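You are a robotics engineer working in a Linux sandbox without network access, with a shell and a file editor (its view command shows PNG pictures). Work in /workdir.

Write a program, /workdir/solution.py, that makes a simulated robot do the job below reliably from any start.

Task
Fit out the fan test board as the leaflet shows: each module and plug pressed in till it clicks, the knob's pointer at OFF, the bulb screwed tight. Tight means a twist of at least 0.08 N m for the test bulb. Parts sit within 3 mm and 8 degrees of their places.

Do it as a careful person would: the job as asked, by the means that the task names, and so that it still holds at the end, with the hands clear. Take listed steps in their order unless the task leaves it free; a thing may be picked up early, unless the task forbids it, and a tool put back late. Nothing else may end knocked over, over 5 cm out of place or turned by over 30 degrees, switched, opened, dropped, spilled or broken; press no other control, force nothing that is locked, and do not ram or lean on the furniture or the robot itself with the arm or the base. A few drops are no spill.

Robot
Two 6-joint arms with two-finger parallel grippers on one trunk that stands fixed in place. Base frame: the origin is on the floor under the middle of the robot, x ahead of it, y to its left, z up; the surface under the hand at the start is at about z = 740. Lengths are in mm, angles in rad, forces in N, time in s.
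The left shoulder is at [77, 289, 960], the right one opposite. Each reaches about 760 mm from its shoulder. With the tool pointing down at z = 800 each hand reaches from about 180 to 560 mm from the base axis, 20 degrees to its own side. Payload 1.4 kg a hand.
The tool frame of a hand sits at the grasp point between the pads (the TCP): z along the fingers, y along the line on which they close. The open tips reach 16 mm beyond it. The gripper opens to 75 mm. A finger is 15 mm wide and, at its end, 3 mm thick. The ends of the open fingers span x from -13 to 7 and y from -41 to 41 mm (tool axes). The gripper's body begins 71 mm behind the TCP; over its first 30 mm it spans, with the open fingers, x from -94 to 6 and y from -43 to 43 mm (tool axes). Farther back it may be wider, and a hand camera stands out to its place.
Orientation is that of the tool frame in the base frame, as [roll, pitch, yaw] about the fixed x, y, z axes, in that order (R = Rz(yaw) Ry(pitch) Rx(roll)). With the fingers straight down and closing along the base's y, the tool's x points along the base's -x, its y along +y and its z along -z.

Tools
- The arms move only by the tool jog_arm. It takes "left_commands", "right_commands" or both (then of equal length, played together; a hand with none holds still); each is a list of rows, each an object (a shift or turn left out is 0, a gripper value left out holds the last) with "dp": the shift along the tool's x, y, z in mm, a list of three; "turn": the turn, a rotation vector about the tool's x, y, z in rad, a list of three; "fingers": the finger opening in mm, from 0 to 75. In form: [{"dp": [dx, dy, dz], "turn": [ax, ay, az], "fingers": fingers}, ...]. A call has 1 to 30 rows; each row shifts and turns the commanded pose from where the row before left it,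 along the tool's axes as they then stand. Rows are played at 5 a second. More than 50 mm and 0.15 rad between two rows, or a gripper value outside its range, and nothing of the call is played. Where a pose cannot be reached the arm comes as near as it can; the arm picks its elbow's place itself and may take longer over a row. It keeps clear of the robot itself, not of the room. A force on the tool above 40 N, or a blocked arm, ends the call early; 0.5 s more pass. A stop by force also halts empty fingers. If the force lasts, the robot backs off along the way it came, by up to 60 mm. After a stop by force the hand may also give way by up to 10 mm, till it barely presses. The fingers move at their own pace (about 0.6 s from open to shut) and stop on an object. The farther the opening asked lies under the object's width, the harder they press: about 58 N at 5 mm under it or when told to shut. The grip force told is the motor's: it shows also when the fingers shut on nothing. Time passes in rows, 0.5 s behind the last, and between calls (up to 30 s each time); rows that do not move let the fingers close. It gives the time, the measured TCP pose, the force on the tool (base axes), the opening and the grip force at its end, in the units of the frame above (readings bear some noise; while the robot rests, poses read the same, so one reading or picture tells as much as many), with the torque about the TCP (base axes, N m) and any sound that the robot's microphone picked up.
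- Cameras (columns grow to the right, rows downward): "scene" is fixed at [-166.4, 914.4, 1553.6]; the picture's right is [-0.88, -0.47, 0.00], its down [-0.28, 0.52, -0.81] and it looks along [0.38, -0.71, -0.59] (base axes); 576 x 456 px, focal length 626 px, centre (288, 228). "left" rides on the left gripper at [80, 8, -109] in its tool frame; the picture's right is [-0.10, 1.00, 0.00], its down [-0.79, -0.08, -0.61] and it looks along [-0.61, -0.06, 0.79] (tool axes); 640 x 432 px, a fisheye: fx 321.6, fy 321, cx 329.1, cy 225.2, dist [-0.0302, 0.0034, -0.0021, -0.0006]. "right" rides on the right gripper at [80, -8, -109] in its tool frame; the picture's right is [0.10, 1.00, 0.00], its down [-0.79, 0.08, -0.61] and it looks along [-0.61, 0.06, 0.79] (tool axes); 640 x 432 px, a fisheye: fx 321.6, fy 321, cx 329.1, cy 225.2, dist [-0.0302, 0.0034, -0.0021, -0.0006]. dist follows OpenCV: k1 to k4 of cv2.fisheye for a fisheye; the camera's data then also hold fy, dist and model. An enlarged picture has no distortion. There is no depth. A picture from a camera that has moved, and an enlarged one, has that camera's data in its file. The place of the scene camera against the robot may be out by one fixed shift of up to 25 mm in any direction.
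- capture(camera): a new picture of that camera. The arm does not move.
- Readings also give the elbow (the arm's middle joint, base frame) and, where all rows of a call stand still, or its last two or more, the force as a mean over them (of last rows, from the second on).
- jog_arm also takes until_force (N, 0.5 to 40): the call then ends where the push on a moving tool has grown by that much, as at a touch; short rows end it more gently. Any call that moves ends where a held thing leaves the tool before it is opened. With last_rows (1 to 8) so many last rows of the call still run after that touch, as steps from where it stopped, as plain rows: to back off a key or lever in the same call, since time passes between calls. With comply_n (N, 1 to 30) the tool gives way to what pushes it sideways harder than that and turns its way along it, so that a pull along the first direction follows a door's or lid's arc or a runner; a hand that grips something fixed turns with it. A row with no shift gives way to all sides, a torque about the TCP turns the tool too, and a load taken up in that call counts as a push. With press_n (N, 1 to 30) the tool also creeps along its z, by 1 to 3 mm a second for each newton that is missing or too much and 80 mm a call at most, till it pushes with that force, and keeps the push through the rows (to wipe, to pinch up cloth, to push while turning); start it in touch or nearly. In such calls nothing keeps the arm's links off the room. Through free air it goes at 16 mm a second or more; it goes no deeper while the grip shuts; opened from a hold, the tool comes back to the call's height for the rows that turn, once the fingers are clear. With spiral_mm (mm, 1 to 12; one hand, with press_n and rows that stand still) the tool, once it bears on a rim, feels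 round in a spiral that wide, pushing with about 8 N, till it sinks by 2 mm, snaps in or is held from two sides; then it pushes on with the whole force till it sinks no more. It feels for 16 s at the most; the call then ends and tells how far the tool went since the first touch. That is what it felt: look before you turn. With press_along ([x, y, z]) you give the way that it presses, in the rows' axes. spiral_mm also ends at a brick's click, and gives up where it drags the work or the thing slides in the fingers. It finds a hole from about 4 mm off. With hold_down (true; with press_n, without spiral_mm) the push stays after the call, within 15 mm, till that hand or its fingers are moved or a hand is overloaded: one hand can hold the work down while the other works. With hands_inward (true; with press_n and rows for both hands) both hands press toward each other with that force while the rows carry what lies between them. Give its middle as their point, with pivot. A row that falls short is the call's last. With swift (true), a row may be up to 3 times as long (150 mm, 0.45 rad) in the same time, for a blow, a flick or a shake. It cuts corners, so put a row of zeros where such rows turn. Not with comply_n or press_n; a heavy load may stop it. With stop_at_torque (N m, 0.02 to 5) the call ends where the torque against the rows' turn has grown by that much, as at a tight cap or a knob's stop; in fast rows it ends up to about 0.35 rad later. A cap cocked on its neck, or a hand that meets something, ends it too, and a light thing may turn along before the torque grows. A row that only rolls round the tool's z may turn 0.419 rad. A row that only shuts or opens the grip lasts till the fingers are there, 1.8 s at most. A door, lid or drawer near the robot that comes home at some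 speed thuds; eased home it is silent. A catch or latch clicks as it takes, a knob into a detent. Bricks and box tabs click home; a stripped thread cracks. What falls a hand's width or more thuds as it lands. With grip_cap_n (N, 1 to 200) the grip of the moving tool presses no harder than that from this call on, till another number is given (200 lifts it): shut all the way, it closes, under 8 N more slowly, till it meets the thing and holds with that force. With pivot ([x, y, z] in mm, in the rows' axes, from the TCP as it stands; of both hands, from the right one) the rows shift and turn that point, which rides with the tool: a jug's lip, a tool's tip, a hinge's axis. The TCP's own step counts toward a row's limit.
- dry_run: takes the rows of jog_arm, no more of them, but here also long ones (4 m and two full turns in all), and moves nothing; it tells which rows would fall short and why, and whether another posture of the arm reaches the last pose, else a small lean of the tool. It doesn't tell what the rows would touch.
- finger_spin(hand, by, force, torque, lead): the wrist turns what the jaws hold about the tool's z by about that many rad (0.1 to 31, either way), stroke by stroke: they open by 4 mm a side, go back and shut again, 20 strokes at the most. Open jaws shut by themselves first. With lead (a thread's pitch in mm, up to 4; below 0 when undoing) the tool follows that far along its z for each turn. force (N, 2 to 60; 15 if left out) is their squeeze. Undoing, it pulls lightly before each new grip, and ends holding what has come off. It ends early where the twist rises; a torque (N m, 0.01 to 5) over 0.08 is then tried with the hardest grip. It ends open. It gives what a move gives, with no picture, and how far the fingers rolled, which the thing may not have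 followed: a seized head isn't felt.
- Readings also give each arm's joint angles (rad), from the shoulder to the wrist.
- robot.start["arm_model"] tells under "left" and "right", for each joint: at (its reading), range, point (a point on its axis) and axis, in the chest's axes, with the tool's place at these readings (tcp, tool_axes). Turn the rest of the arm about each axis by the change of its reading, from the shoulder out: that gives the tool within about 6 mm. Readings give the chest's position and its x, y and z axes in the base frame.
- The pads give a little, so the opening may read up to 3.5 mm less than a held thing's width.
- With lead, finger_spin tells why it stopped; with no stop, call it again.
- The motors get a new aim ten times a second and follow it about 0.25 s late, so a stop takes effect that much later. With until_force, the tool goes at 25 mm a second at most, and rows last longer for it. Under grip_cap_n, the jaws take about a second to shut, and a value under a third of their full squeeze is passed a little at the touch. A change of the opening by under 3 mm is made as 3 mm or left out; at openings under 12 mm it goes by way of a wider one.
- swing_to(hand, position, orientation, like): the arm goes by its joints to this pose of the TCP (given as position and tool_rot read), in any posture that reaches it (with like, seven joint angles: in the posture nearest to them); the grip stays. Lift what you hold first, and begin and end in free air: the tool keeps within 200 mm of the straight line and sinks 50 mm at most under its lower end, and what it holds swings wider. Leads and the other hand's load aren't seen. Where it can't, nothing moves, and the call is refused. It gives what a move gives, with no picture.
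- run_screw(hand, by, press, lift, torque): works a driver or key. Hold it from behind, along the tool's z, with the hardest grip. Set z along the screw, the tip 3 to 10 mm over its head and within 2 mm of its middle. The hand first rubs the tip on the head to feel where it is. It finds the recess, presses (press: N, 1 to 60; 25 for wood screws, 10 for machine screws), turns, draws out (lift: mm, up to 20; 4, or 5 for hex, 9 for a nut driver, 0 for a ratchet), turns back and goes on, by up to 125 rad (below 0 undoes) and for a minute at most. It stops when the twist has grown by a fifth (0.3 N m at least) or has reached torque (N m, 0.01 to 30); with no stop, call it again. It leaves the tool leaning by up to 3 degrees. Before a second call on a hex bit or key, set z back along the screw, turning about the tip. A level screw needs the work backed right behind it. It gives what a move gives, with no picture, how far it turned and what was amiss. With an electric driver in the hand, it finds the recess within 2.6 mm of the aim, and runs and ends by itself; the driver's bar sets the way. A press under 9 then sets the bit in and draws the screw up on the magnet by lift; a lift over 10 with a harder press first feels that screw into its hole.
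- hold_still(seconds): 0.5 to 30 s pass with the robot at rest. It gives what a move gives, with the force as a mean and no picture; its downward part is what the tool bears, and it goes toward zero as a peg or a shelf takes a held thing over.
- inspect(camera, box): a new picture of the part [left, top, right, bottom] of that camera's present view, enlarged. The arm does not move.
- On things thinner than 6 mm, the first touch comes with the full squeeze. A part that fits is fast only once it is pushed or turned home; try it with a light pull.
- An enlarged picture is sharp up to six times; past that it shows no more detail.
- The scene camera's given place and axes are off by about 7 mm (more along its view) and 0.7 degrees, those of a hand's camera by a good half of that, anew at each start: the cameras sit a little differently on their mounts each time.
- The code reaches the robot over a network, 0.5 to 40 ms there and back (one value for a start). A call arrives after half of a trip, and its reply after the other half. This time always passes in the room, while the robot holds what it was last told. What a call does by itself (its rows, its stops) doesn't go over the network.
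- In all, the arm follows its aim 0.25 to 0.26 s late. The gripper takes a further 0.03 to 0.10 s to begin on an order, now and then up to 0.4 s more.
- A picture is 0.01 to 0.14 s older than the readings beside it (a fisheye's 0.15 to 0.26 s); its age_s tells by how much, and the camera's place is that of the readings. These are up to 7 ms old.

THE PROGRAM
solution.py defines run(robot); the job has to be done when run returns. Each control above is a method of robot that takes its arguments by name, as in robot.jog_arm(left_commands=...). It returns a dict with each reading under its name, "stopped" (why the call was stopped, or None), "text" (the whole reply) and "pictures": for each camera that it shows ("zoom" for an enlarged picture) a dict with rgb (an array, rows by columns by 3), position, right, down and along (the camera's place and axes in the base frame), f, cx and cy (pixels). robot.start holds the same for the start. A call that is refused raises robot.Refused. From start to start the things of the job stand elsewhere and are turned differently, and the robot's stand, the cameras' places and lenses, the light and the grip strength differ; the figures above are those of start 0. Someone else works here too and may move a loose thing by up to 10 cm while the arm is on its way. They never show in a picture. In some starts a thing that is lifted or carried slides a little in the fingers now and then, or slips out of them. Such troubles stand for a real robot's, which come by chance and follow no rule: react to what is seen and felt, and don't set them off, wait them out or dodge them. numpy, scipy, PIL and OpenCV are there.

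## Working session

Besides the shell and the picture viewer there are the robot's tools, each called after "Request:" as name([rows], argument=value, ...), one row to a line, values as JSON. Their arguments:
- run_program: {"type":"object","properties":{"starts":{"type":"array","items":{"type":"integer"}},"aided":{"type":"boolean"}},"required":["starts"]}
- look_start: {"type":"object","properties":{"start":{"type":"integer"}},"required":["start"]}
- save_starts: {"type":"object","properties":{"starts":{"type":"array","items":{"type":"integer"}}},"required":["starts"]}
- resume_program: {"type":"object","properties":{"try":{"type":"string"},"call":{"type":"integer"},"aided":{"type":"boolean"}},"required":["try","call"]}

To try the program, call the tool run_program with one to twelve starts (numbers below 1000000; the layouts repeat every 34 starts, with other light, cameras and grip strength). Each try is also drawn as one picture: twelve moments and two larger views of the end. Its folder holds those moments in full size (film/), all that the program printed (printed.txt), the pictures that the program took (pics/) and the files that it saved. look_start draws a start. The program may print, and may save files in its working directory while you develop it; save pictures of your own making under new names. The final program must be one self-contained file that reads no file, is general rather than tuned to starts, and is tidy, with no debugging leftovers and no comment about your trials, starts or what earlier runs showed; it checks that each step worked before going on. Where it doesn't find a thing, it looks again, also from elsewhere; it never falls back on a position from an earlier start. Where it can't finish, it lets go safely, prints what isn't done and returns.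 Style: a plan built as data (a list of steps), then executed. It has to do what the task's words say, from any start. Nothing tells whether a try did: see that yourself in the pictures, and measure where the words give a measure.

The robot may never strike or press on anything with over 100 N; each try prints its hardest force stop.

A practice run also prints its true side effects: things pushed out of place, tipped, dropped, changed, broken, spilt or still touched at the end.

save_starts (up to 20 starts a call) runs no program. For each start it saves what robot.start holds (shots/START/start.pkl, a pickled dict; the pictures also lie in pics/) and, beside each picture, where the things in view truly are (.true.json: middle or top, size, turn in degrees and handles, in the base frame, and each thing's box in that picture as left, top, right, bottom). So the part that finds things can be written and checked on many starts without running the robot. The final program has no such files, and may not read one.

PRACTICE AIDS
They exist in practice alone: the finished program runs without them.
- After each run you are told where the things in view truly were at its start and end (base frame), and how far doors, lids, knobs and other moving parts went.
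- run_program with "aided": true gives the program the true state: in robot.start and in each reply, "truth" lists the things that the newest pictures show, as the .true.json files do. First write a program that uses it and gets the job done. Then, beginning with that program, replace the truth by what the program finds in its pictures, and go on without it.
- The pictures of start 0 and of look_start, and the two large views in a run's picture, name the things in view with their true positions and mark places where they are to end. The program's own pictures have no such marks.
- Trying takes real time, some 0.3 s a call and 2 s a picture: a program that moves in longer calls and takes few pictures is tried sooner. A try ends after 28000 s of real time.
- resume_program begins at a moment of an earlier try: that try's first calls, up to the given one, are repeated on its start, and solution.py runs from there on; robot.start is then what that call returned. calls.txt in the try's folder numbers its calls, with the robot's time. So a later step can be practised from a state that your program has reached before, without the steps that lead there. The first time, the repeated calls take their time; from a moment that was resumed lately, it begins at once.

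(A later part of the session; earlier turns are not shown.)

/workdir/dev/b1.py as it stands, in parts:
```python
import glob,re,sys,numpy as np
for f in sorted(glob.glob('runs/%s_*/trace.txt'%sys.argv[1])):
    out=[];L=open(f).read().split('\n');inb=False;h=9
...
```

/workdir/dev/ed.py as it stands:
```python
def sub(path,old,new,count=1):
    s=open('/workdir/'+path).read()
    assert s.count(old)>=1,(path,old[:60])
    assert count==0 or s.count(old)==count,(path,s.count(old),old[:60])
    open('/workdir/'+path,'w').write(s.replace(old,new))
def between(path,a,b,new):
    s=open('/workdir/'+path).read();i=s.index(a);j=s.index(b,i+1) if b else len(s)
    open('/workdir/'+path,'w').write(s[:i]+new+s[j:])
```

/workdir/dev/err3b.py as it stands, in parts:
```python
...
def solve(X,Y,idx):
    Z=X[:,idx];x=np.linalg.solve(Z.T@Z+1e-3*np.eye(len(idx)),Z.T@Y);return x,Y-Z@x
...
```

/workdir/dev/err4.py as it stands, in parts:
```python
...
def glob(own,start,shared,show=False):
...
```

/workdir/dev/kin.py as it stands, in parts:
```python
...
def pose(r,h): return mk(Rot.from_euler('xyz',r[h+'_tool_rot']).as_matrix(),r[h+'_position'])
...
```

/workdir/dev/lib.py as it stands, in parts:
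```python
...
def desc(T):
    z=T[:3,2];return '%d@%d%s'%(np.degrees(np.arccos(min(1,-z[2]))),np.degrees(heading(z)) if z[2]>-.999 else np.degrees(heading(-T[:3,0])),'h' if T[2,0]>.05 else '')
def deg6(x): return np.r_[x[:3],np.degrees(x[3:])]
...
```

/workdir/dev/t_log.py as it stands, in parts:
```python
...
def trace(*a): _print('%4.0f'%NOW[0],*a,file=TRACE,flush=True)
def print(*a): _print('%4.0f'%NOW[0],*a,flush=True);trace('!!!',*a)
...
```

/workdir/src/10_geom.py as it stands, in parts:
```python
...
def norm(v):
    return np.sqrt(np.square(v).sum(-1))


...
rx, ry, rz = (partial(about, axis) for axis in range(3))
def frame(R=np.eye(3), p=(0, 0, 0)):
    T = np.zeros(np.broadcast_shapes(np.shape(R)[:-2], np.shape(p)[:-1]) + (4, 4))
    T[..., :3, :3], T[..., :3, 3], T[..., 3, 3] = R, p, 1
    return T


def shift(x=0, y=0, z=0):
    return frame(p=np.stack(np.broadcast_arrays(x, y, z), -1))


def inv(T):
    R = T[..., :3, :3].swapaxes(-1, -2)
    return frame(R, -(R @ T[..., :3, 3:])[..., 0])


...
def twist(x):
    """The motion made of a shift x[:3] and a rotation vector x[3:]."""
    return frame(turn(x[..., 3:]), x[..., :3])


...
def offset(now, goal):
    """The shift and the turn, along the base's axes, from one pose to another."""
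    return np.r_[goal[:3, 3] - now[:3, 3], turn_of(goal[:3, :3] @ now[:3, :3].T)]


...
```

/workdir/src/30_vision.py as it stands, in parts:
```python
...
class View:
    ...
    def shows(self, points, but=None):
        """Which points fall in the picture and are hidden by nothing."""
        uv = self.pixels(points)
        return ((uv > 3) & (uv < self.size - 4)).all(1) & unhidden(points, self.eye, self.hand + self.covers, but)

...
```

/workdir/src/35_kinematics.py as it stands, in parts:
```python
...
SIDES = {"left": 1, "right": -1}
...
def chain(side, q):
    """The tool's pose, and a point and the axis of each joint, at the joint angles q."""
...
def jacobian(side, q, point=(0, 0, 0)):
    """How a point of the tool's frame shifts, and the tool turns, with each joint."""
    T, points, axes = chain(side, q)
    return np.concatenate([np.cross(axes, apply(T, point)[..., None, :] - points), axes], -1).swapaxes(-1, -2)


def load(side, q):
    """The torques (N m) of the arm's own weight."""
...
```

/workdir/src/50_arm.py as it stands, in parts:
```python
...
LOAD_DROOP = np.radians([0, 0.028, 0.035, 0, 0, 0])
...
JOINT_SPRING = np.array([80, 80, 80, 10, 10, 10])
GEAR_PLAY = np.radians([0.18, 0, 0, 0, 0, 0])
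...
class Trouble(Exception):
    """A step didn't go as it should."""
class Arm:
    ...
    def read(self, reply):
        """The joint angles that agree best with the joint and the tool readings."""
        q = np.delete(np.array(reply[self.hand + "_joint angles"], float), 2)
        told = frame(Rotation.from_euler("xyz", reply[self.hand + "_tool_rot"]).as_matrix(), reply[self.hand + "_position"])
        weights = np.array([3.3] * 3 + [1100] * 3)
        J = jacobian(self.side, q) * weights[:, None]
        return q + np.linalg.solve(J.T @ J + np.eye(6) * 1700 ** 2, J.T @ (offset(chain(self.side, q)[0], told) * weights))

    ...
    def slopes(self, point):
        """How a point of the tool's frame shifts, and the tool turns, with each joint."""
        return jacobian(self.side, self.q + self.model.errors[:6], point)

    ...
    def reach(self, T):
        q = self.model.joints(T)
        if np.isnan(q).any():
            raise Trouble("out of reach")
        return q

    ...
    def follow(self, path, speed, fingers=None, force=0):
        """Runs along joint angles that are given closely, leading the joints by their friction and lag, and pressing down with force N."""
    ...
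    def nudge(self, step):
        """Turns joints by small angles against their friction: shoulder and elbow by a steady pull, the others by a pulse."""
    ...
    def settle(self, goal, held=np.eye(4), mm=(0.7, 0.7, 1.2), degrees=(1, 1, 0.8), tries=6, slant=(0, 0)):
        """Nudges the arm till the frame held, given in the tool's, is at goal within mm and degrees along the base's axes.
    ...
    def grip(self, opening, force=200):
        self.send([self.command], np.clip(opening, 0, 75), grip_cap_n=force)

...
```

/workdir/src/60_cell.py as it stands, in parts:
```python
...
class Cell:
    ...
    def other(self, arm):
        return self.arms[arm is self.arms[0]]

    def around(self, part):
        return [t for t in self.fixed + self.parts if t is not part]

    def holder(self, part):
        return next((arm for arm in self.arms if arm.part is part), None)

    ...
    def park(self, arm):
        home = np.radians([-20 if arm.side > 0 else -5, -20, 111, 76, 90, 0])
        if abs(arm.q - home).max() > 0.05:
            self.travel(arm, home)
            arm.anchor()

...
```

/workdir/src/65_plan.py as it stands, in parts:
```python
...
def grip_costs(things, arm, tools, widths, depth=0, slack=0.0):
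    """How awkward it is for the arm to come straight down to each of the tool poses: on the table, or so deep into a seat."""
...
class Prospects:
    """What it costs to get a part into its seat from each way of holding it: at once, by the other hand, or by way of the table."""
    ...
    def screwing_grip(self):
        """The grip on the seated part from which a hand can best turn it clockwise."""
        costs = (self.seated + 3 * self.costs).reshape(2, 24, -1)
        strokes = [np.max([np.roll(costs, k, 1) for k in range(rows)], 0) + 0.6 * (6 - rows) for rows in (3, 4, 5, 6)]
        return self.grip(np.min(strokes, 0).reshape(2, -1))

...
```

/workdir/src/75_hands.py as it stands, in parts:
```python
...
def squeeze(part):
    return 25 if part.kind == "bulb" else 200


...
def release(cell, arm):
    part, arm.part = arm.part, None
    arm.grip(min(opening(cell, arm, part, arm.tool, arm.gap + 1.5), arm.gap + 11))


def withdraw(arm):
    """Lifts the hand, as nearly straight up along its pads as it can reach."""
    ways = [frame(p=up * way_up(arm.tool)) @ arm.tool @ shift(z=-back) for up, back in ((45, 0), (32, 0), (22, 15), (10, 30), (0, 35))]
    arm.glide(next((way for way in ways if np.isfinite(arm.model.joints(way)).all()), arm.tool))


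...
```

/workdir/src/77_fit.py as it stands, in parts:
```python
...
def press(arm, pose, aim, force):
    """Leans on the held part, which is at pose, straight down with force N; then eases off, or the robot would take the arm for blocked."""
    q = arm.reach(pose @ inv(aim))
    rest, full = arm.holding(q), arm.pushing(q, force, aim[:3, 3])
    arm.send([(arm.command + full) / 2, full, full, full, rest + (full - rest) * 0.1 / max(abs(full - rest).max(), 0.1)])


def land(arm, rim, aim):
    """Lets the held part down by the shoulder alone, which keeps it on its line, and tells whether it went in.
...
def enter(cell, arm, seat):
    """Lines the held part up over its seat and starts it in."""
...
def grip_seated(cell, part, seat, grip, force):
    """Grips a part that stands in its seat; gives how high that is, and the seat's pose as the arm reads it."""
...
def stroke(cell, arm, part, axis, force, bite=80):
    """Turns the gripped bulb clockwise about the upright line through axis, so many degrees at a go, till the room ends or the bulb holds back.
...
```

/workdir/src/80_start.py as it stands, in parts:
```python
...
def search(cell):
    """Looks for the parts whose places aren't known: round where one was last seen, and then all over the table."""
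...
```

```bash
cd /workdir && cat > dev/b2.py <<'EOF'
from dev.lib import *
import re
for f in sorted(sum([glob.glob('runs/%s_*/trace.txt'%a) for a in sys.argv[1:]],[])):
    L=open(f).read().split('\n');G=pickle.load(open(f[:-9]+'log.pkl','rb'));C=G['calls'];out=[];h=9;prev=0
    for i,l in enumerate(L):
        if 'in seat' in l and '[' in l:
            h=float(l.split('[')[1].split()[2]);prev=0
            if h<1.8 and any('stroke' in x for x in L[i:i+4]): out.append('|')
        m=re.search(r'(\d+) stroke (\d+) \[(.*)\] (-?\d)',l)
        if m and h<1.8:
            t=int(m.group(1));k=min(range(len(C)),key=lambda k:abs(C[k]['reply']['time_s']-t));c=C[k];side=SIDES[c['hand']]
            ang=np.radians(int(m.group(2))-prev);prev=int(m.group(2))
            T=chain(side,c['q'])[0];J=jacobian(side,c['q'],(-3.5,0,10))
            rate=np.linalg.solve(J,[0,0,0,0,0,-1.])
            lead=c['cmd']-(c['q']-LOAD_DROOP*load(side,c['q']))-1.9*GEAR_PLAY*np.sign(rate)+JOINT_SPRING**-1*jacobian(side,c['q'])[2]/1000*0
            tau=JOINT_SPRING*lead*rate
            x=np.array(m.group(3).split(),float);out.append('%d(%d)'%(tau.sum()*100,x[5]*17.45)+'*'*('pop' in L[i-1]))
    print(f.split('/')[1].replace('_start','_'),desc(T),rate.round(1),' '.join(out[-17:]))
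EOF
python3 -m dev.b2 035 036 037 | cut -c1-220
```

```text
Traceback (most recent call last):
  File "/workdir/dev/b2.py", line 15, in <module>
    lead=c['cmd']-(c['q']-LOAD_DROOP*load(side,c['q']))-1.9*GEAR_PLAY*np.sign(rate)+JOINT_SPRING**-1*jacobian(side,c['q'])[2]/1000*0
                                                                                    ~~~~~~~~~~~~^^~~
ValueError: Integers to negative integer powers are not allowed.
```

```bash
cd /workdir && sed -i 's/+JOINT_SPRING\*\*-1\*jacobian(side,c\[.q.\])\[2\]\/1000\*0/-1*jacobian(side,c["q"],(0,0,8))[2]\/-1000\/JOINT_SPRING/' dev/b2.py && python3 -m dev.b2 035 036 037 | cut -c1-200
```

```text
035_20 26@-11 [-0.1 -0.   0.1 -0.1 -0.5 -1. ] | 1(1) -12(-1) -39(-1) -18(0) | 1(0) 3(1) -9(8) -82(13) | 9(13) | 14(13)
035_21 20@-18 [-0.  -0.1  0.1 -0.1 -0.3 -1. ] | 11(0) -2(-1) -8(0) -70(-5) | 2(-3) -2(1) -3(8) -44(12) | 25(15) | 23(12) | 22(13)
035_22 38@11 [-0.1 -0.2  0.4 -0.5 -0.7 -1. ] -21(3) 21(8) 21(5) -4(0) | -4(1) 15(3) -18(-1) 0(-1) | -17(0) 9(8) 26(10) | 26(15) | -16(12)
035_23 33@-7 [-0.1 -0.1  0.2 -0.3 -0.6 -1. ] 6(5) 11(6) -7(0) -39(3) | 7(-1) 10(5) 37(10) 21(26) | 35(20) | 39(29) | 19(17) | 32(15)
035_24 25@-22 [-0.1 -0.   0.1 -0.1 -0.5 -1. ] | 5(-1) -12(0) -13(3) -84(-1) | 4(-1) -2(3) -22(-3) -126(3) | 42(31)* | 15(15) | 22(17)
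035_25 22@15 [-0.1 -0.1  0.3 -0.3 -0.4 -1. ] 26(0) 6(0) -19(-1) -11(0) | 25(-1) 6(0) -8(-5) -20(1) | 25(12) | 24(15) | 58(26)* | 24(22)
035_26 46@-1 [-0.2 -0.2  0.4 -0.5 -0.8 -0.9] | 11(0) -7(0) 12(1) -16(5) | -4(0) 10(5) -4(5) -17(24)* | 30(12) | 75(29)*
035_27 12@11 [ 0.  -0.   0.1 -0.1 -0.2 -1. ] -1(3) 2(3) | 4(3) 3(3) 3(3) 7(0) | 13(3) 11(8) 2(13) | 17(20) | 24(17) | 21(15)
035_28 24@11 [-0.1 -0.1  0.3 -0.3 -0.4 -1. ] | 33(-1) 6(0) -9(-3) -48(-6) | 17(1) 2(0) 8(3) 3(12) | 8(15) | 38(12)
035_29 17@5 [-0.  -0.   0.1 -0.1 -0.3 -1. ] 4(0) 0(-1) 8(1) 1(-1) | -4(-1) 1(0) -5(-1) -11(-1) | 4(1) 6(5) 3(12) | 19(13) | 13(17)
036_12 32@-2 [-0.1 -0.2  0.3 -0.4 -0.6 -1. ] | 46(5) 5(3) -2(3) 49(3) | 17(-1) 15(10) | 65(17) | 71(17)
036_18 20@-47 [-0.   0.1 -0.2  0.3 -0.3 -1. ] 11(-5) | 2(0) 4(-1) -3(-3) 38(1) | -4(-1) 10(6) 23(5) 14(13) | -2(12) | -3(8) 12(8) 20(12)
036_19 12@11 [ 0.  -0.   0.1 -0.1 -0.2 -1. ] -7(1) | 8(0) 0(-1) -3(0) -3(-1) | 6(1) -2(-1) 2(3) 21(8) | 12(10) | 12(12) | 14(15)
036_2 14@0 [-0.  -0.   0.1 -0.1 -0.2 -1. ] | 4(3) 0(0) 6(3) 11(5) | 5(1) 6(5) 7(3) 5(1) | 11(10) | 17(20) | 24(20)
036_21 19@-18 [-0.  -0.1  0.1 -0.1 -0.3 -1. ] 4(3) 39(-1) | -5(0) 5(3) 13(0) 18(3) | 0(1) 7(6) 28(20) | 22(22) | 28(19) | 20(15)
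036_23 33@-6 [-0.1 -0.1  0.2 -0.3 -0.6 -1. ] | 26(1) 0(0) 4(-3) 12(1) | 12(5) 12(8) 7(17) | 33(13) | 57(19)
036_24 24@-21 [-0.1 -0.   0.1 -0.1 -0.4 -1. ] | 6(0) 0(3) -20(-1) -51(-1) | 4(1) 0(1) -34(-1) -40(6) | 15(13) | 25(15) | 17(13)
036_25 21@16 [-0.  -0.1  0.3 -0.3 -0.3 -1. ] | 21(-3) 0(-3) -4(3) -7(1) | 18(5) 5(-1) -8(0) -27(-1) | 23(13) | 29(13) | 26(17)
036_5 12@3 [ 0.  -0.   0.  -0.1 -0.2 -1. ] -8(-6) -6(-5) -3(-3) 0(0) | -5(-5) -3(-3) 0(-1) -1(1) | -7(-6) 3(5) 6(10) | 9(13) | 10(17)
036_7 39@-4 [-0.2 -0.1  0.2 -0.3 -0.7 -0.9] 11(1) 17(5) 18(0) -55(0) | -3(5) 10(8) 1(5) -91(3) | 10(5) 11(6) -19(13) | 25(19) | 13(13)
037_12 33@-3 [-0.1 -0.2  0.3 -0.4 -0.6 -1. ] | 45(3) 5(3) 5(3) -59(6) | 50(5) 7(8) 25(17) | 33(20) | -18(13)
037_18 20@-23 [-0.1  0.  -0.   0.  -0.4 -1. ] -2(-1) 4(0) 7(3) 1(5) | 5(8) 7(6) 4(3) -28(8) | 13(5) 4(5) 4(6) 23(5) | -2(6) 10(10)
037_19 12@10 [ 0.  -0.   0.1 -0.1 -0.2 -1. ] 1(0) -6(-3) 0(0) | -3(0) 0(0) 0(-1) -3(-3) | -2(1) -2(-3) 0(0) 27(13) | 9(15) | 10(12)
037_21 20@-17 [-0.  -0.1  0.1 -0.2 -0.4 -1. ] | 4(0) 0(-1) 17(-1) 17(1) | 7(0) 7(10) | 10(17) | 14(15)
037_24 25@-22 [-0.1 -0.   0.1 -0.1 -0.5 -1. ] | -4(0) 2(1) -1(-3) 68(1) | 1(1) 0(0) -16(-3) -37(6) | 23(22) | 17(19) | 14(15)
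037_5 12@6 [ 0.  -0.   0.  -0.1 -0.2 -1. ] 2(0) 3(0) -4(-5) | 0(0) 0(1) 0(-1) -3(-3) | 0(0) 6(5) 7(6) 12(8) | 9(13) | 11(13)
```

```bash
cd /workdir && cat > dev/_e.py <<'EOF'
from dev.ed import *
between('src/77_fit.py','def land(','def enter(','''def land(arm, rim, aim):
    """Lets the held part down by the shoulder alone, which keeps it on its line, and tells whether it went in.

    The bulb finds its own way, and is held lightly, or its thread would lever the holder loose.
    """
    if arm.part.kind == "bulb":
        arm.grip(arm.gap - 14, 5)
        arm.follow(arm.reach(between(arm.tool, shift(z=-7.5) @ rim @ inv(aim), np.linspace(0, 1, 8))), 8, force=1)
        trace("eased", deg6(offset(rim, arm.tool @ aim)))  #dev
        if (rim - arm.tool @ aim)[2, 3] > 4:
            return True
        arm.grip(arm.gap - 14, squeeze(arm.part))
        return False
    arm.nudge(np.eye(6)[1] * ((arm.tool @ aim - rim)[2, 3] + 2.5) / -arm.slopes(aim[:3, 3])[2, 1])
    for force in (7, 13):
        press(arm, shift(z=-1) @ arm.tool @ aim, aim, force)
        trace("leaned", deg6(offset(rim, arm.tool @ aim)))  #dev
        if (rim - arm.tool @ aim)[2, 3] > 2.5:
            return True
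    return False


''')
EOF
grep -n "def between" -A8 dev/ed.py
```

```text
6:def between(path,a,b,new):
7-    s=open('/workdir/'+path).read();i=s.index(a);j=s.index(b,i+1) if b else len(s)
8-    open('/workdir/'+path,'w').write(s[:i]+new+s[j:])
```

```bash
cd /workdir && python3 - <<'EOF'
s=open('dev/_e.py').read()
s=s.replace('''        return False
    arm.nudge(np.eye(6)[1]''','''    else:
        arm.nudge(np.eye(6)[1]''')
s+='''
between('src/77_fit.py','def stroke(',None,\'\'\'def stroke(cell, arm, part, axis, force, bite=80):
    """Turns the gripped bulb clockwise about the upright line through axis, so many degrees at a go, till the room ends or the bulb holds back.

    Lets go; gives the way back, and the twist that the wrist's lag shows.
    """
    path = frame(p=axis) @ frame(rz(np.radians(np.arange(0, -81, -5)))) @ frame(p=-axis) @ arm.tool
    free = np.isfinite(grip_costs(cell.around(part), arm, path, arm.gap + 8, 1, 2))
    path, done, off = (shift(z=-0.04 * np.arange(len(path))) @ path)[:np.r_[free, False].argmin()], 0, np.zeros(6)
    arm.part = None
    while done < len(path) - 1 and off[5] * JOINT_SPRING[5] < TIGHT and norm(off[:2]) < 3.5:
        arm.follow(arm.reach(path[done:done + bite // 5 + 1]), 75, force=force)
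        done = min(done + bite // 5, len(path) - 1)
        off = offset(path[done], arm.tool)
        trace("stroke", 5 * done, deg6(off), cell.clicks - cell.due)  #dev
    arm.grip(arm.gap + 15)
    return path[done::-1], off[5] * JOINT_SPRING[5]


def screw_tight(cell, part, seat):
    """Turns the bulb that is in its holder till it goes no deeper and has twice borne a tight twist.

    The grip is light, so that the fingers slip before the holder comes loose, and grows only if they slip too soon.
    """
    arm, heights, turned, force, borne = cell.holder(part), [], [0], 6, 0
    if arm:
        cell.park(cell.other(arm))
        stroke(cell, arm, part, seat.pose[:3, 3], 5)
        withdraw(arm)
    grip = Prospects(cell, part, seat).screwing_grip()
    arm, grip = grip.arm, grip._replace(tool=grip.tool @ shift(x=3.5))
    for _ in range(40):
        height, place = grip_seated(cell, part, seat, grip, force)
        heights.append(height)
        stalled = max(turned[-1] - angle for before, angle in zip(heights, turned) if before - height < 0.15 + 0.002 * (turned[-1] - angle))
        if height < 2 and stalled > 35 and (borne >= 2 or force > 15):
            release(cell, arm)
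            return withdraw(arm)
        lean = (place - part.pose)[:3, 3] * [1, 1, 0]
        if norm(lean) > 0.8:
            arm.settle(frame(p=lean) @ arm.tool, mm=(0.5, 0.5, 3), degrees=(2.5, 2.5, 4), tries=4)
        back, torque = stroke(cell, arm, part, place[:3, 3], 5 if height > 5 else 1, 80 if height > 2.4 else 20)
        borne += height < 2 and torque >= TIGHT
        force = min(force + 2 * (stalled > 35 and torque < TIGHT), 16)
        turned.append(turned[-1] + 5 * len(back) - 5)
        if len(back) > 1:
            arm.follow(arm.reach(back), 140)
    raise Trouble("the bulb doesn't come tight")


\'\'\')
sub('src/77_fit.py','def press(arm,','TIGHT = 1.5 * 0.08\\n\\n\\ndef press(arm,',1)
'''
open('dev/_e.py','w').write(s)
EOF
python3 -m dev._e && sed -n 1,35p src/77_fit.py && cat src/60_cell.py
```

```text
# ---------------------------------------------------------------- pressing in and screwing

TIGHT = 1.5 * 0.08


def press(arm, pose, aim, force):
    """Leans on the held part, which is at pose, straight down with force N; then eases off, or the robot would take the arm for blocked."""
    q = arm.reach(pose @ inv(aim))
    rest, full = arm.holding(q), arm.pushing(q, force, aim[:3, 3])
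    arm.send([(arm.command + full) / 2, full, full, full, rest + (full - rest) * 0.1 / max(abs(full - rest).max(), 0.1)])


def land(arm, rim, aim):
    """Lets the held part down by the shoulder alone, which keeps it on its line, and tells whether it went in.

    The bulb finds its own way, and is held lightly, or its thread would lever the holder loose.
    """
    if arm.part.kind == "bulb":
        arm.grip(arm.gap - 14, 5)
        arm.follow(arm.reach(between(arm.tool, shift(z=-7.5) @ rim @ inv(aim), np.linspace(0, 1, 8))), 8, force=1)
        trace("eased", deg6(offset(rim, arm.tool @ aim)))  #dev
        if (rim - arm.tool @ aim)[2, 3] > 4:
            return True
        arm.grip(arm.gap - 14, squeeze(arm.part))
    else:
        arm.nudge(np.eye(6)[1] * ((arm.tool @ aim - rim)[2, 3] + 2.5) / -arm.slopes(aim[:3, 3])[2, 1])
    for force in (7, 13):
        press(arm, shift(z=-1) @ arm.tool @ aim, aim, force)
        trace("leaned", deg6(offset(rim, arm.tool @ aim)))  #dev
        if (rim - arm.tool @ aim)[2, 3] > 2.5:
            return True
    return False


def enter(cell, arm, seat):
# ---------------------------------------------------------------- both arms in the room

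SIGHT = unit(np.array([-0.3, 0, 0.95]))


class Cell:
    """The two arms, what they hold and what stands round them."""

    def __init__(self, robot):
        self.arms = [Arm(robot, hand) for hand in SIDES]
        self.board, self.fixed, self.parts, self.fitted = np.eye(4), [], [], []
        self.last_seen, self.tried, self.shunned, self.at_hand, self.ghosts = None, None, [], [], []
        self.due = 0
        self.rng = np.random.default_rng(0)

    @property
    def clicks(self):
        return sum(arm.clicks for arm in self.arms)

    def other(self, arm):
        return self.arms[arm is self.arms[0]]

    def around(self, part):
        return [t for t in self.fixed + self.parts if t is not part]

    def holder(self, part):
        return next((arm for arm in self.arms if arm.part is part), None)

    def forget(self, part):
        self.parts.remove(part)
        self.last_seen = part.middle
        self.ghosts.append(part.middle)

    def shun(self):
        """Takes note that the last grip didn't lead anywhere."""
        self.shunned += [self.tried] * (self.tried is not None)

    def balls(self, arm, q, gap=None):
        centres, radii = arm_balls(arm.model, q, arm.gap if gap is None else gap)
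        if arm.part:
            corners = arm.part.shape.corners[::1 + len(arm.part.shape.corners) // 40]
            centres = np.concatenate([centres, apply(arm.model.tool(q) @ arm.held, corners)], -2)
            radii = np.r_[radii, np.zeros(len(corners))]
        return centres, radii

    def room(self, arm, q, gap=None):
        """How near the arm comes to anything, at each of the joint angles q."""
        balls, other = self.balls(arm, q, gap), self.other(arm)
        return np.minimum(clearance(*balls, self.around(arm.part)), apart(*balls, *self.balls(other, other.q)) - 12)

    def travel(self, arm, goal, fingers=None):
        """Takes the arm to the joint angles goal, on a way that keeps clear of everything."""
        gap = arm.gap if fingers is None else max(fingers, arm.gap)
        ends = np.array([arm.q, goal])
        tight, tools = self.room(arm, ends, gap), arm.model.tool(ends)

        def passable(growth, a, b):
            q = np.linspace(a, b, 3 + int(abs(b - a).max() / 0.035))
            away = cdist(arm.model.tool(q)[:, :3, 3], tools[:, :3, 3]) + 150 * cdist(q, ends)
            return (self.room(arm, q, gap) > np.minimum((tight - 1 + growth * away).min(1), 22)).all()

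        lifts = np.array([shift(z=up) @ T @ shift(z=-back) for T in tools for up, back in grid([0, 30, 70, 120, 180], [0, 50])[1:]])
        hubs = arm.model.joints(pointing(self.rng.uniform([250, -150, 950], [480, 330, 1060], (40, 3)) * [1, arm.side, 1],
                                         self.rng.uniform(-1.5, 1.5, 40), self.rng.uniform(0, 0.7, 40)))
        nodes = np.vstack([arm.model.joints(lifts), hubs, ends + [0.2, 0, 0, 0, 0, 0]])
        nodes = nodes[np.isfinite(nodes).all(1)]
        nodes = np.vstack([ends, nodes[self.room(arm, nodes, gap) > min(8, *tight)]])
        way = next(filter(None, (lazy_route(nodes, partial(passable, growth)) for growth in (0.12, 0.05, 0))), None)
        if way is None:
            raise Trouble("no clear way")
        for node in nodes[way[1:]]:
            arm.follow(np.linspace(arm.q, node, 12), 180, fingers)

    def park(self, arm):
        home = np.radians([-20 if arm.side > 0 else -5, -20, 111, 76, 90, 0])
        if abs(arm.q - home).max() > 0.05:
            self.travel(arm, home)
            arm.anchor()

    def outlooks(self, arm, target, distances):
        """Joint angles, clear of everything, from which the arm's camera sees the target past the fingers."""
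        yaw, tilt, distance = grid(np.radians(np.arange(-165, 180, 15)), np.radians(np.arange(-30, 61, 10)), distances).T
        q = arm.model.joints(pointing(target, yaw, tilt) @ frame(p=-np.outer(distance, SIGHT) - arm.model.mount[:3, 3]))
        q = q[q[:, 2] > 0.65]
        return q[self.room(arm, q) > 25]
```

```bash
cd /workdir && grep -n "mount\|LENS\|CAMERA" src/35_kinematics.py src/40_hand.py | head; python3 -m dev.s7 035 | cut -c1-160 | head -50; awk '/===== capacitor$/,/===== neon/' runs/035_start22/trace.txt | grep -v "reg \|settled\|at grip" | cut -c1-150 | head -90
```

```text
src/35_kinematics.py:72:    """What lies between an arm's readings and the truth: joint zeros, camera mount and base."""
src/35_kinematics.py:80:        self.mount = frame(np.c_[np.cross(down, along), down, along], [80, 8 * side, -109.3]) @ twist(errors[6:12])
src/35_kinematics.py:102:        return twist_of(inv(model.tool(q) @ model.mount @ seen) @ board @ frame(rz(moved[3]), moved[:3]))
src/40_hand.py:23:CAMERA = Shape([prism(rect(112, 40, 44, 0), -131, -106)], spacing=1e4)
src/40_hand.py:55:    hand = [t for t, _ in finger_covers(np.eye(4), gap + 4, 0)] + [Thing("camera", np.eye(4), CAMERA)]
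035_start20
   capacitor socket 253 missed [ 4.8 5.2 2. 0.8 -0.6 0.2]
   fuse carrier 1085 missed [0.2 0.4 0.4 0.2 0.3 0.2]
   fuse carrier 1097 missed [ 0.4 -0.2 0.4 0. 0.4 0.1]
   knob 1159 missed [-1.3 -0.6 -0.5 -0.2 0.6 -0.1]
035_start21
   two-pin socket 320 missed [-0.5 0. -1. -0.8 0.9 -0.2]
   two-pin socket 328 missed [-0.3 0.2 -1.1 -0.6 1.2 -0.2]
   bulb 757 HEARD pop
   bulb 971 !!! bulb: the fingers can't get round the bulb
   fuse carrier 1047 !!! fuse carrier: no clear way
035_start22
   bulb holder  186 held 0.67 shown 0.86 [ 2. 0.1 3.6 0.1 -0.2 0.3] SLID
   capacitor socket 226 !!! capacitor socket: the fingers can't get round the capacitor socket
   two-pin socket 338 missed [-0.7 -0.4 -1.3 0.6 0.3 0.3]
   two-pin socket 350 missed [-0. -0.4 -2.5 -0.3 2.8 -0. ]
   three-pin socket 454 missed [ 0.1 -0.4 -1.9 0.1 -0.3 -0.2]
   three-pin socket 464 missed [ 0. -0.4 -1.4 0. -0.2 -0.2]
   fuse carrier 1192 !!! fuse carrier: no clear way
   capacitor  1359 held 0.52 shown 0.83 [-4.3 0.6 6.2 3.1 -7.1 0.6]
   capacitor  1366 held 0.66 shown 0.81 [ 2.2 -0.2 -2.8 -103.3 6.2 -45.4]
   capacitor  1413 held 0.48 shown 0.84 [ 4.9 -1.5 2.4 -8.4 -0.2 -3.7] SLID
   capacitor 1413 !!! capacitor: the capacitor sits otherwise in the fingers
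   capacitor  1424 held 0.72 shown 0.88 [-4.9 1.4 -2.4 2.9 0.3 2.5] SLID
   capacitor  1433 held 0.65 shown 0.85 [ 8.2 -0.7 3.4 -1.5 -0.8 -1.3] SLID
   capacitor 1433 !!! capacitor: the capacitor sits otherwise in the fingers
   capacitor  1444 held 0.72 shown 0.87 [-8.2 0.6 -3.2 2.8 1. 1.6] SLID
   capacitor  1453 held 0.59 shown 0.85 [ 6.6 -1.4 2.6 -4.9 -0.7 -2.4] SLID
   capacitor 1453 !!! capacitor: the capacitor sits otherwise in the fingers
   capacitor 1472 !!! capacitor: the right arm was stopped: stopped in row 4 (right hand): the held thing left the tool; th
   capacitor  1718 held 0.56 shown 0.80 [ 6.7 -1. 1.7 2.4 -0.8 -1.2] SLID
   capacitor 1718 !!! capacitor: the capacitor sits otherwise in the fingers
   capacitor  1729 held 0.74 shown 0.86 [-6.7 1. -1.6 -2.4 0.9 1.5] SLID
   capacitor 1771 !!! capacitor: the capacitor isn't where it was
035_start23
   two-pin socket 313 missed [-3. -2. -0.1 -0.6 0.5 0.1]
   rocker switch 560 missed [-0.6 -0.4 -1.7 -0. 0.4 -0.1]
   rocker switch 569 missed [-1. -0.4 -1.5 -0.2 0.8 -0. ]
   rocker switch 661 !!! rocker switch: the fingers can't get round the rocker switch
   bulb 980 !!! bulb: the fingers can't get round the bulb
   bulb 1103 !!! bulb: the fingers can't get round the bulb
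   capacitor 1319 !!! capacitor: the right arm was stopped: stopped in row 6 (right hand): the held thing left the tool; th
   capacitor 1435 missed [-3.2 1.8 0. 0.7 0.8 0.5]
   capacitor 1st 1491 held 0.60 shown 0.82 [-6.8 0.3 2.9 -4.3 23.7 3.6]
   capacitor  1496 held 0.77 shown 0.91 [-2.2 -0.3 -4.6 2.4 19.1 -5.6] SLID
   three-pin plug 1699 missed [-0. -0.1 -1.1 0.5 0.9 0.3]
   three-pin plug 1714 missed [ 0.3 -0.1 -1.5 0.6 0.7 0.3]
   three-pin plug 1731 missed [-0.2 -0.2 -1.2 0.3 0.2 -0.2]
035_start24
   bulb 913 HEARD pop
1334 ===== capacitor
1334 capacitor right cost 0.7 21@78 w23 
1339 locate 0.61 shown 0.88 [ 3.2 -1.1  2.5 -0.9  0.4  0.5]
1346 held 0.58 shown 0.74 [ 0.6  0.5 -0.4  3.6  3.6  0.5] 
1346 carry ['enter 1.8']
1359 vantage 2.10 left [-0.5  0.8  0.2] 260.0
1359 held 0.52 shown 0.83 [-4.3  0.6  6.2  3.1 -7.1  0.6] 
1359 seen [ 4.   0.7 11.9  1.4 -6.2 -3.2]
1366 held 0.66 shown 0.81 [   2.2   -0.2   -2.8 -103.3    6.2  -45.4] 
1366 seen [ -4.7  -1.6   0.7   3.2   5.  112.8]
1366 carry ['enter inf', 'hand_over inf', 'put_down 8.0']
1382 held 0.57 shown 0.81 [-0.1  0.  -0.1 -0.1 -1.   0.1] 
1386 put [ 0.8  1.4 -2.5  0.5 -0.4  0.1]
1389 capacitor right cost 0.6 15@118h w24 
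1399 locate 0.65 shown 1.00 [ 3.3 -7.1 -1.5  6.2 -9.8 -1.1]
1406 held 0.66 shown 0.87 [-0.   1.3  0.  -2.8 -0.  -0.9] 
1406 carry ['enter inf', 'hand_over 4.1']
1410 held 0.72 shown 0.87 [-0.  -0.   0.1 -0.1  0.1  0. ] 
1413 offered 0.35 shown 0.82 [-4.   0.4  0.7 -0.3 -1.   0.7] 55@110h 52@-42
1413 held 0.48 shown 0.84 [ 4.9 -1.5  2.4 -8.4 -0.2 -3.7] SLID
1413 !!! capacitor: the capacitor sits otherwise in the fingers
1417 carry ['enter inf', 'hand_over 5.1', 'put_down 8.5']
1424 held 0.72 shown 0.88 [-4.9  1.4 -2.4  2.9  0.3  2.5] SLID
1424 carry ['enter inf', 'hand_over 5.1', 'put_down 8.1']
1428 held 0.72 shown 0.87 [-0.1 -0.   0.1  0.2 -0.   0.1] 
1433 offered 0.33 shown 0.84 [-0.8  2.2  1.3 -0.6 -0.7  0. ] 64@109h 56@-25
1433 held 0.65 shown 0.85 [ 8.2 -0.7  3.4 -1.5 -0.8 -1.3] SLID
1433 !!! capacitor: the capacitor sits otherwise in the fingers
1436 carry ['enter inf', 'hand_over 8.1', 'put_down 8.1']
1444 held 0.72 shown 0.87 [-8.2  0.6 -3.2  2.8  1.   1.6] SLID
1444 carry ['enter inf', 'hand_over 8.1', 'put_down 8.9']
1448 held 0.71 shown 0.87 [ 0.   0.1 -0.1  0.  -0.1  0.1] 
1453 offered 0.36 shown 0.83 [-1.1  1.   0.8 -0.7 -1.1  0.9] 54@108h 56@-42
1453 held 0.59 shown 0.85 [ 6.6 -1.4  2.6 -4.9 -0.7 -2.4] SLID
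1453 !!! capacitor: the capacitor sits otherwise in the fingers
1457 carry ['enter inf', 'hand_over 13.1', 'put_down 8.4']
1472 !!! capacitor: the right arm was stopped: stopped in row 4 (right hand): the held thing left the tool; the commanded pose is now the measured one
1475 vantage 1.05 right [-0.  0.  1.] 320.0
1475   seen capacitor 0.55 0.49 [ 372. -240.  753.] 0.01 True True
1475   seen capacitor 0.56 0.50 [ 372. -240.  753.] 0.01 True True
1475   seen capacitor 0.55 0.49 [ 372. -240.  753.] 0.01 True True
1475 found 1 [('capacitor', [372.0, -240.0, 753.0])] missing ['capacitor']
1475 found 0 [] missing ['capacitor']
1487 vantage 0.48 left [0.1 0.2 1. ] 320.0
1487 found 0 [] missing ['capacitor']
1487 found 0 [] missing ['capacitor']
1498 vantage 1.16 right [ 0. -0.  1.] 252.0
1498 found 0 [] missing ['capacitor']
1498 found 0 [] missing ['capacitor']
1510 vantage 0.96 left [0.1 0.2 1. ] 252.0
1510 found 0 [] missing ['capacitor']
1510 found 0 [] missing ['capacitor']
1521 vantage 0.86 right [ 0. -0.  1.] 320.0
1526 vantage -2.29 right [-0.6 -0.4  0.7] 320.0
1529 vantage -0.43 right [-0.8 -0.5  0.4] 320.0
1531 vantage -0.26 right [-0.8 -0.2  0.5] 320.0
1538 vantage 0.25 right [-0.2  0.1  1. ] 370.0
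1540 vantage 1.06 right [-0.  0.  1.] 320.0
1542 vantage 1.06 right [-0.  0.  1.] 320.0
1545 vantage 1.02 right [-0.  0.  1.] 320.0
1551 vantage -0.50 right [-0.8  0.   0.5] 320.0
1559 vantage 0.76 left [0. 0. 1.] 370.0
1562 vantage -1.75 left [-0.1  0.2  1. ] 370.0
1569 vantage -0.63 left [-0.8  0.2  0.5] 370.0
1572 vantage -0.27 left [-0.8  0.2  0.5] 320.0
1578 vantage -0.20 left [-0.  0.  1.] 320.0
1581 vantage 1.03 left [-0.  0.  1.] 320.0
1583 vantage 1.06 left [-0.  0.  1.] 320.0
1586 vantage 0.78 left [-0.  0.  1.] 320.0
1593 vantage -0.48 left [-0.8 -0.2  0.5] 320.0
1593   seen capacitor 0.57 0.56 [466. -29. 753.] 0.0 True True
1593   seen capacitor 0.58 0.58 [466. -29. 753.] 0.01 True True
1593   seen capacitor 0.55 0.57 [464. -29. 751.] -0.0 True True
1593   seen capacitor 0.58 0.49 [467. -28. 753.] 0.02 True True
1593   seen capacitor 0.58 0.49 [467. -28. 753.] 0.02 True True
1593   seen capacitor 0.46 0.48 [465. -40. 752.] -0.0 True True
1593   seen capacitor 0.58 0.49 [467. -28. 753.] 0.02 True True
1593 found 1 [('capacitor', [467.0, -28.0, 753.0])] missing []
1593 capacitor right cost 0.7 15@-165h w24 
1605 locate 0.70 shown 1.00 [  6.   -3.6  -1.1 -42.7  -2.    0.6]
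1612 held 0.69 shown 0.87 [-0.4  1.5 -0.1 -3.4 -0.4 -1.4] 
1612 carry ['enter inf', 'hand_over 4.1']
1620 held 0.62 shown 0.87 [ 0.   0.   0.1 -0.3  0.1  0. ] 
1625 offered 0.68 shown 0.83 [ 2.1  5.3  1.6  0.2 -0.2 -1. ] 71@18 64@-92h
1643 held 0.76 shown 0.69 [ 0.8 -0.2 -0.9  0.1 -0.5 -0. ] 
1643 carry ['enter 0.5']
1655 vantage 2.04 right [-0.3 -0.9  0.2] 260.0
1655 held 0.68 shown 0.70 [-0.1  0.2  0.4 -0.7  0.3 -0.1] 
1655 seen [ 1.2  0.4 15.8  0.3  0.3  0.4]
1662 held 0.68 shown 0.70 [-0.1 -0.  -0.1  0.2 -0.1 -0.2] 
```

```bash
cd /workdir && cat src/80_start.py; awk '/===== capacitor$/,/===== neon/' runs/035_start22/trace.txt | grep -v "reg \|settled\|at grip\|vantage" | cut -c1-150 | awk '$1>1690' | head -40; grep -n "found\|missing" runs/035_start22/trace.txt | head -3 | cut -c1-200
```

```text
# ---------------------------------------------------------------- getting to know the room

ABOVE_ALL = Thing("parts", np.eye(4), block((150, 900), (-900, 900), (700, 820)))
SURVEY = [(side, x, y) for side, rows in ((-1, (-30, -220, -410)), (1, (-70, 130, 320))) for k, y in enumerate(rows)
          for x in (-165, 10, 190)[::1 - 2 * (k % 2)]]


def find_board(view):
    """Fits the board to a view, in which it may lie anywhere on the table."""
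    low, step = np.array([250, -350]), 2.5
    uv = view.pixels(at(grid(np.arange(low[0], 850, step), np.arange(low[1], 400, step)), PLATE)).reshape(240, 300, 2)
    top = np.float32(cv2.remap(view.rgb, np.float32(uv), None, cv2.INTER_LINEAR).min(2))
    best = (-np.inf, None)
    for yaw, scale in grid(np.radians(np.arange(-114, -65, 4)), [0.92, 1, 1.08]):
        template = np.zeros((96, 144), np.float32)
        for corners, value in [(PLATE_OUTLINE, 1)] + [(rect(w - 3.6, 40.4, x, y), 0) for x, y, w in WINDOWS]:
            uv = (corners @ rz(yaw)[:2, :2].T * scale / step + [48, 72])[:, ::-1]
            cv2.fillConvexPoly(template, np.int32(uv * 8), value, shift=3)
        _, value, _, (u, v) = cv2.minMaxLoc(cv2.matchTemplate(top, template - cv2.GaussianBlur(template, (0, 0), 8), cv2.TM_CCORR))
        if value > best[0]:
            best = value, frame(rz(yaw), [*(low + step * np.array([v + 48, u + 72])), PLATE])
    fits = [fit_shape([view], BOARD, best[1] @ shift(*near), stiffness(25, 5), 12) for near in grid([-8, 0, 8], [-8, 0, 8])]
    return fit_shape([view], BOARD, max(fits, key=lambda fit: fit.score).pose, stiffness(25, 5), 2, most=600)


def first_look(cell):
    """Finds the board roughly, from high up."""
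    cell.fixed = [BEAM, Thing("all", shift(z=40), ABOVE_ALL.shape), Thing("far", np.eye(4), block((620, 900), (-900, 900), (700, 1050)))]
    for arm in cell.arms:
        arm.anchor()
    for arm in cell.arms:
        cell.park(cell.other(arm))
        cell.travel(arm, arm.reach(pointing([380, 110 * arm.side, 1020], -0.25 * arm.side, 0.45)), 0)
        fit = find_board(arm.shoot(at(grid([330, 720], [-250, 280]), PLATE)))
        trace("board %.2f" % fit.score, fit.pose[:3, 3].round())  #dev
        if fit.score > 0.5:
            cell.board = frame(rz(heading(fit.pose[:3, 0])), [*fit.pose[:2, 3], PLATE])
            cell.fixed = [Thing(t.kind, t.pose, t.shape, t.pad + 25) for t in furniture(cell.board)[1:] + [ABOVE_ALL]] + [BEAM]
            return
    raise Trouble("the board isn't seen")


def sight_board(cell, arm):
    """Looks at the board in nine postures that differ widely, and takes the camera's white from its plate."""
    cell.park(cell.other(arm))
    q = np.vstack([cell.outlooks(arm, apply(cell.board, [-x * arm.side, 0, 0]), [270, 340]) for x in (0, 70)])
    q, weights = q[arm.model.tool(q)[:, 2, 2] < -0.7], np.array([2, 1.5, 1, 1.3, 1.5, 0.8])
    todo, sightings, colours = [np.argmin(abs(q - q.mean(0)) @ weights)], [], []
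    while len(todo) < 9:
        todo.append(cdist(q * weights, q[todo] * weights).min(1).argmax())
    while todo:
        with suppress(Trouble):
            cell.travel(arm, q[todo.pop(abs(q[todo] - arm.q).max(1).argmin())], 0)
            view = arm.shoot(apply(cell.board, at(PLATE_OUTLINE * 1.1, 0)))
            fit = find_board(view)
            if fit.score > 0.55:
                sightings.append(Sighting(arm.hand, arm.q, inv(view.camera) @ fit.pose, fit.information))
                plate = apply(fit.pose, at(grid(np.arange(-120, 140, 20), [-3, 3]), 0))
                colours += [view.rgb[v, u] for u, v in view.pixels(plate[view.shows(plate)]).astype(int)]
    if len(sightings) < 5:
        raise Trouble(f"the {arm.hand} camera can't make out the board")
    arm.white = np.median(colours, 0) / np.median(colours, 0).mean()
    return sightings


def overlook(cell, arm, place, radius=140):
    """A view of the table round a place, from above, in a list that is empty if the arm can't get there."""
    cell.park(cell.other(arm))
    points, distances = at(circle(radius, *place[:2], 12), TABLE + 15), 0.8 * radius + np.array([208, 258])
    return [arm.shoot(points)] if vantage(cell, arm, (points + points.mean(0)) / 2, distances, lambda rays: -0.012 * radius * norm(rays[:, :2])) else []


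def survey(cell):
    return [view for side, x, y in SURVEY for view in overlook(cell, cell.arms[side < 0], cell.board[:2, 3] + [x, y])]


def missing(cell):
    return list((Counter(step.kind for step in PLAN) - Counter(part.kind for part in cell.parts)).elements())


def take_stock(cell, views, least):
    """Adds the missing parts that show in the views with at least so much credit: first as they usually lie, then in any way."""
    for usual in (True, False):
        if missing(cell):
            found = find_parts(views, missing(cell), cell.board, cell.fixed + cell.parts, usual, least, cell.ghosts)
            cell.parts += found
            trace("found", len(found), [(t.kind, t.middle.round().tolist()) for t in found if len(found) < 5], "missing", missing(cell))  #dev


def set_up(cell):
    """Calibrates both arms on the board, and finds the racks and the parts."""
    first_look(cell)
    sightings = [sighting for arm in cell.arms for sighting in sight_board(cell, arm)]
    models, cell.board = calibrate(sightings, cell.board)
    for arm in cell.arms:
        arm.model = models[arm.hand]
    R = np.array([twist_of(inv(cell.board) @ models[s.hand].tool(s.q) @ models[s.hand].mount @ s.seen) for s in sightings])  #dev
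    trace(len(sightings), "rms", deg6(R.std(0)), cell.board[:2, 3].round(1), np.degrees(heading(cell.board[:3, 0])).round(1))  #dev
    cell.fixed = furniture(cell.board) + [ABOVE_ALL]
    views = survey(cell)
    cell.fixed = furniture(cell.board) + find_racks(views, cell.board)
    take_stock(cell, views, 0.5)


def search(cell):
    """Looks for the parts whose places aren't known: round where one was last seen, and then all over the table."""
    if cell.last_seen is not None:
        place, cell.last_seen, views = cell.last_seen, None, []
        arms = sorted(cell.arms, key=lambda arm: -arm.side * place[1])
        for arm, radius, least in zip(arms * 2, (140, 140, 55, 55), (0.54, 0.54, 0.52, 0.5)):
            views += overlook(cell, arm, place, radius)
            take_stock(cell, views, least)
            if not missing(cell):
                return
    take_stock(cell, survey(cell), 0.46)


1698 locate 0.67 shown 1.00 [ 0.2  0.5 -1.7  1.1  3.  -0.8]
1706 held 0.62 shown 0.87 [-0.2  1.4 -0.2 -0.7 -0.4 -0.3] 
1706 carry ['enter inf', 'hand_over 4.7']
1714 held 0.73 shown 0.87 [-0.   0.  -0.  -0.3  0.  -0. ] 
1718 offered 0.38 shown 0.78 [-1.5  1.7  0.2 -0.2 -1.1  1.2] 50@119h 33@-28
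1718 held 0.56 shown 0.80 [ 6.7 -1.   1.7  2.4 -0.8 -1.2] SLID
1718 !!! capacitor: the capacitor sits otherwise in the fingers
1721 carry ['enter inf', 'hand_over 5.2', 'put_down 6.9']
1729 held 0.74 shown 0.86 [-6.7  1.  -1.6 -2.4  0.9  1.5] SLID
1729 carry ['enter inf', 'hand_over 5.7', 'put_down 5.5']
1734 held 0.68 shown 0.87 [-0.  -0.  -0.  -0.4 -0.1 -0. ] 
1738 put [ 1.   0.8 -0.5  0.1 -0.4  0. ]
1741 capacitor right cost 0.6 30@-52h w23 
1751   again 0.60: 0.52 0.53
1751   again 0.60: 0.60 0.61
1751 locate 0.60 shown 1.00 [ -5.9   3.6  -1.2 -38.5  67.2  -0.2]
1751 capacitor right cost 0.6 15@111h w24 
1762 locate 0.67 shown 1.00 [  7.5  -4.7   0.1 -45.9  80.9   0.6]
1762 capacitor right cost 0.5 29@-61h w24 
1771   again 0.37: 0.59 0.60
1771   again 0.37: 0.57 0.58
1771 locate 0.37 shown 1.00 [-4.6 -0.7 -1.6 -1.5  1.   0. ]
1771 !!! capacitor: the capacitor isn't where it was
1774   seen capacitor 0.48 0.48 [ 429. -109.  752.] 0.0 True True
1774   seen capacitor 0.48 0.46 [ 429. -109.  752.] 0.01 True True
1774 found 0 [] missing ['capacitor']
1774   seen capacitor 0.48 0.49 [ 429. -109.  752.] 0.0 True True
1774   seen capacitor 0.48 0.50 [ 429. -109.  752.] 0.0 True True
1774 found 0 [] missing ['capacitor']
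1789   seen capacitor 0.54 0.60 [ 429. -109.  752.] 0.0 True True
1789   seen capacitor 0.54 0.59 [ 429. -109.  752.] 0.01 True True
1789   seen capacitor 0.52 0.56 [ 432. -111.  753.] -0.01 True True
1789   seen capacitor 0.52 0.56 [ 432. -111.  752.] -0.0 True True
1789   seen capacitor 0.54 0.60 [ 429. -109.  752.] 0.0 True True
1789 found 1 [('capacitor', [429.0, -109.0, 752.0])] missing []
1789 capacitor right cost 1.5 22@-67h w23 
1801 locate 0.64 shown 1.00 [  1.1  -1.1   0.4 -32.1  56.1  -0.2]
1801 capacitor right cost 0.6 16@94h w23 
1811 locate 0.66 shown 1.00 [  6.5  -4.6  -1.6 -41.6  73.3   0.7]
1811 capacitor right cost 2.7 37@-62h w24 
27: 154 found 16 [] missing ['capacitor', 'capacitor']
30: 154 found 1 [('capacitor', [525.0, -103.0, 757.0])] missing ['capacitor']
494:1475 found 1 [('capacitor', [372.0, -240.0, 753.0])] missing ['capacitor']
```

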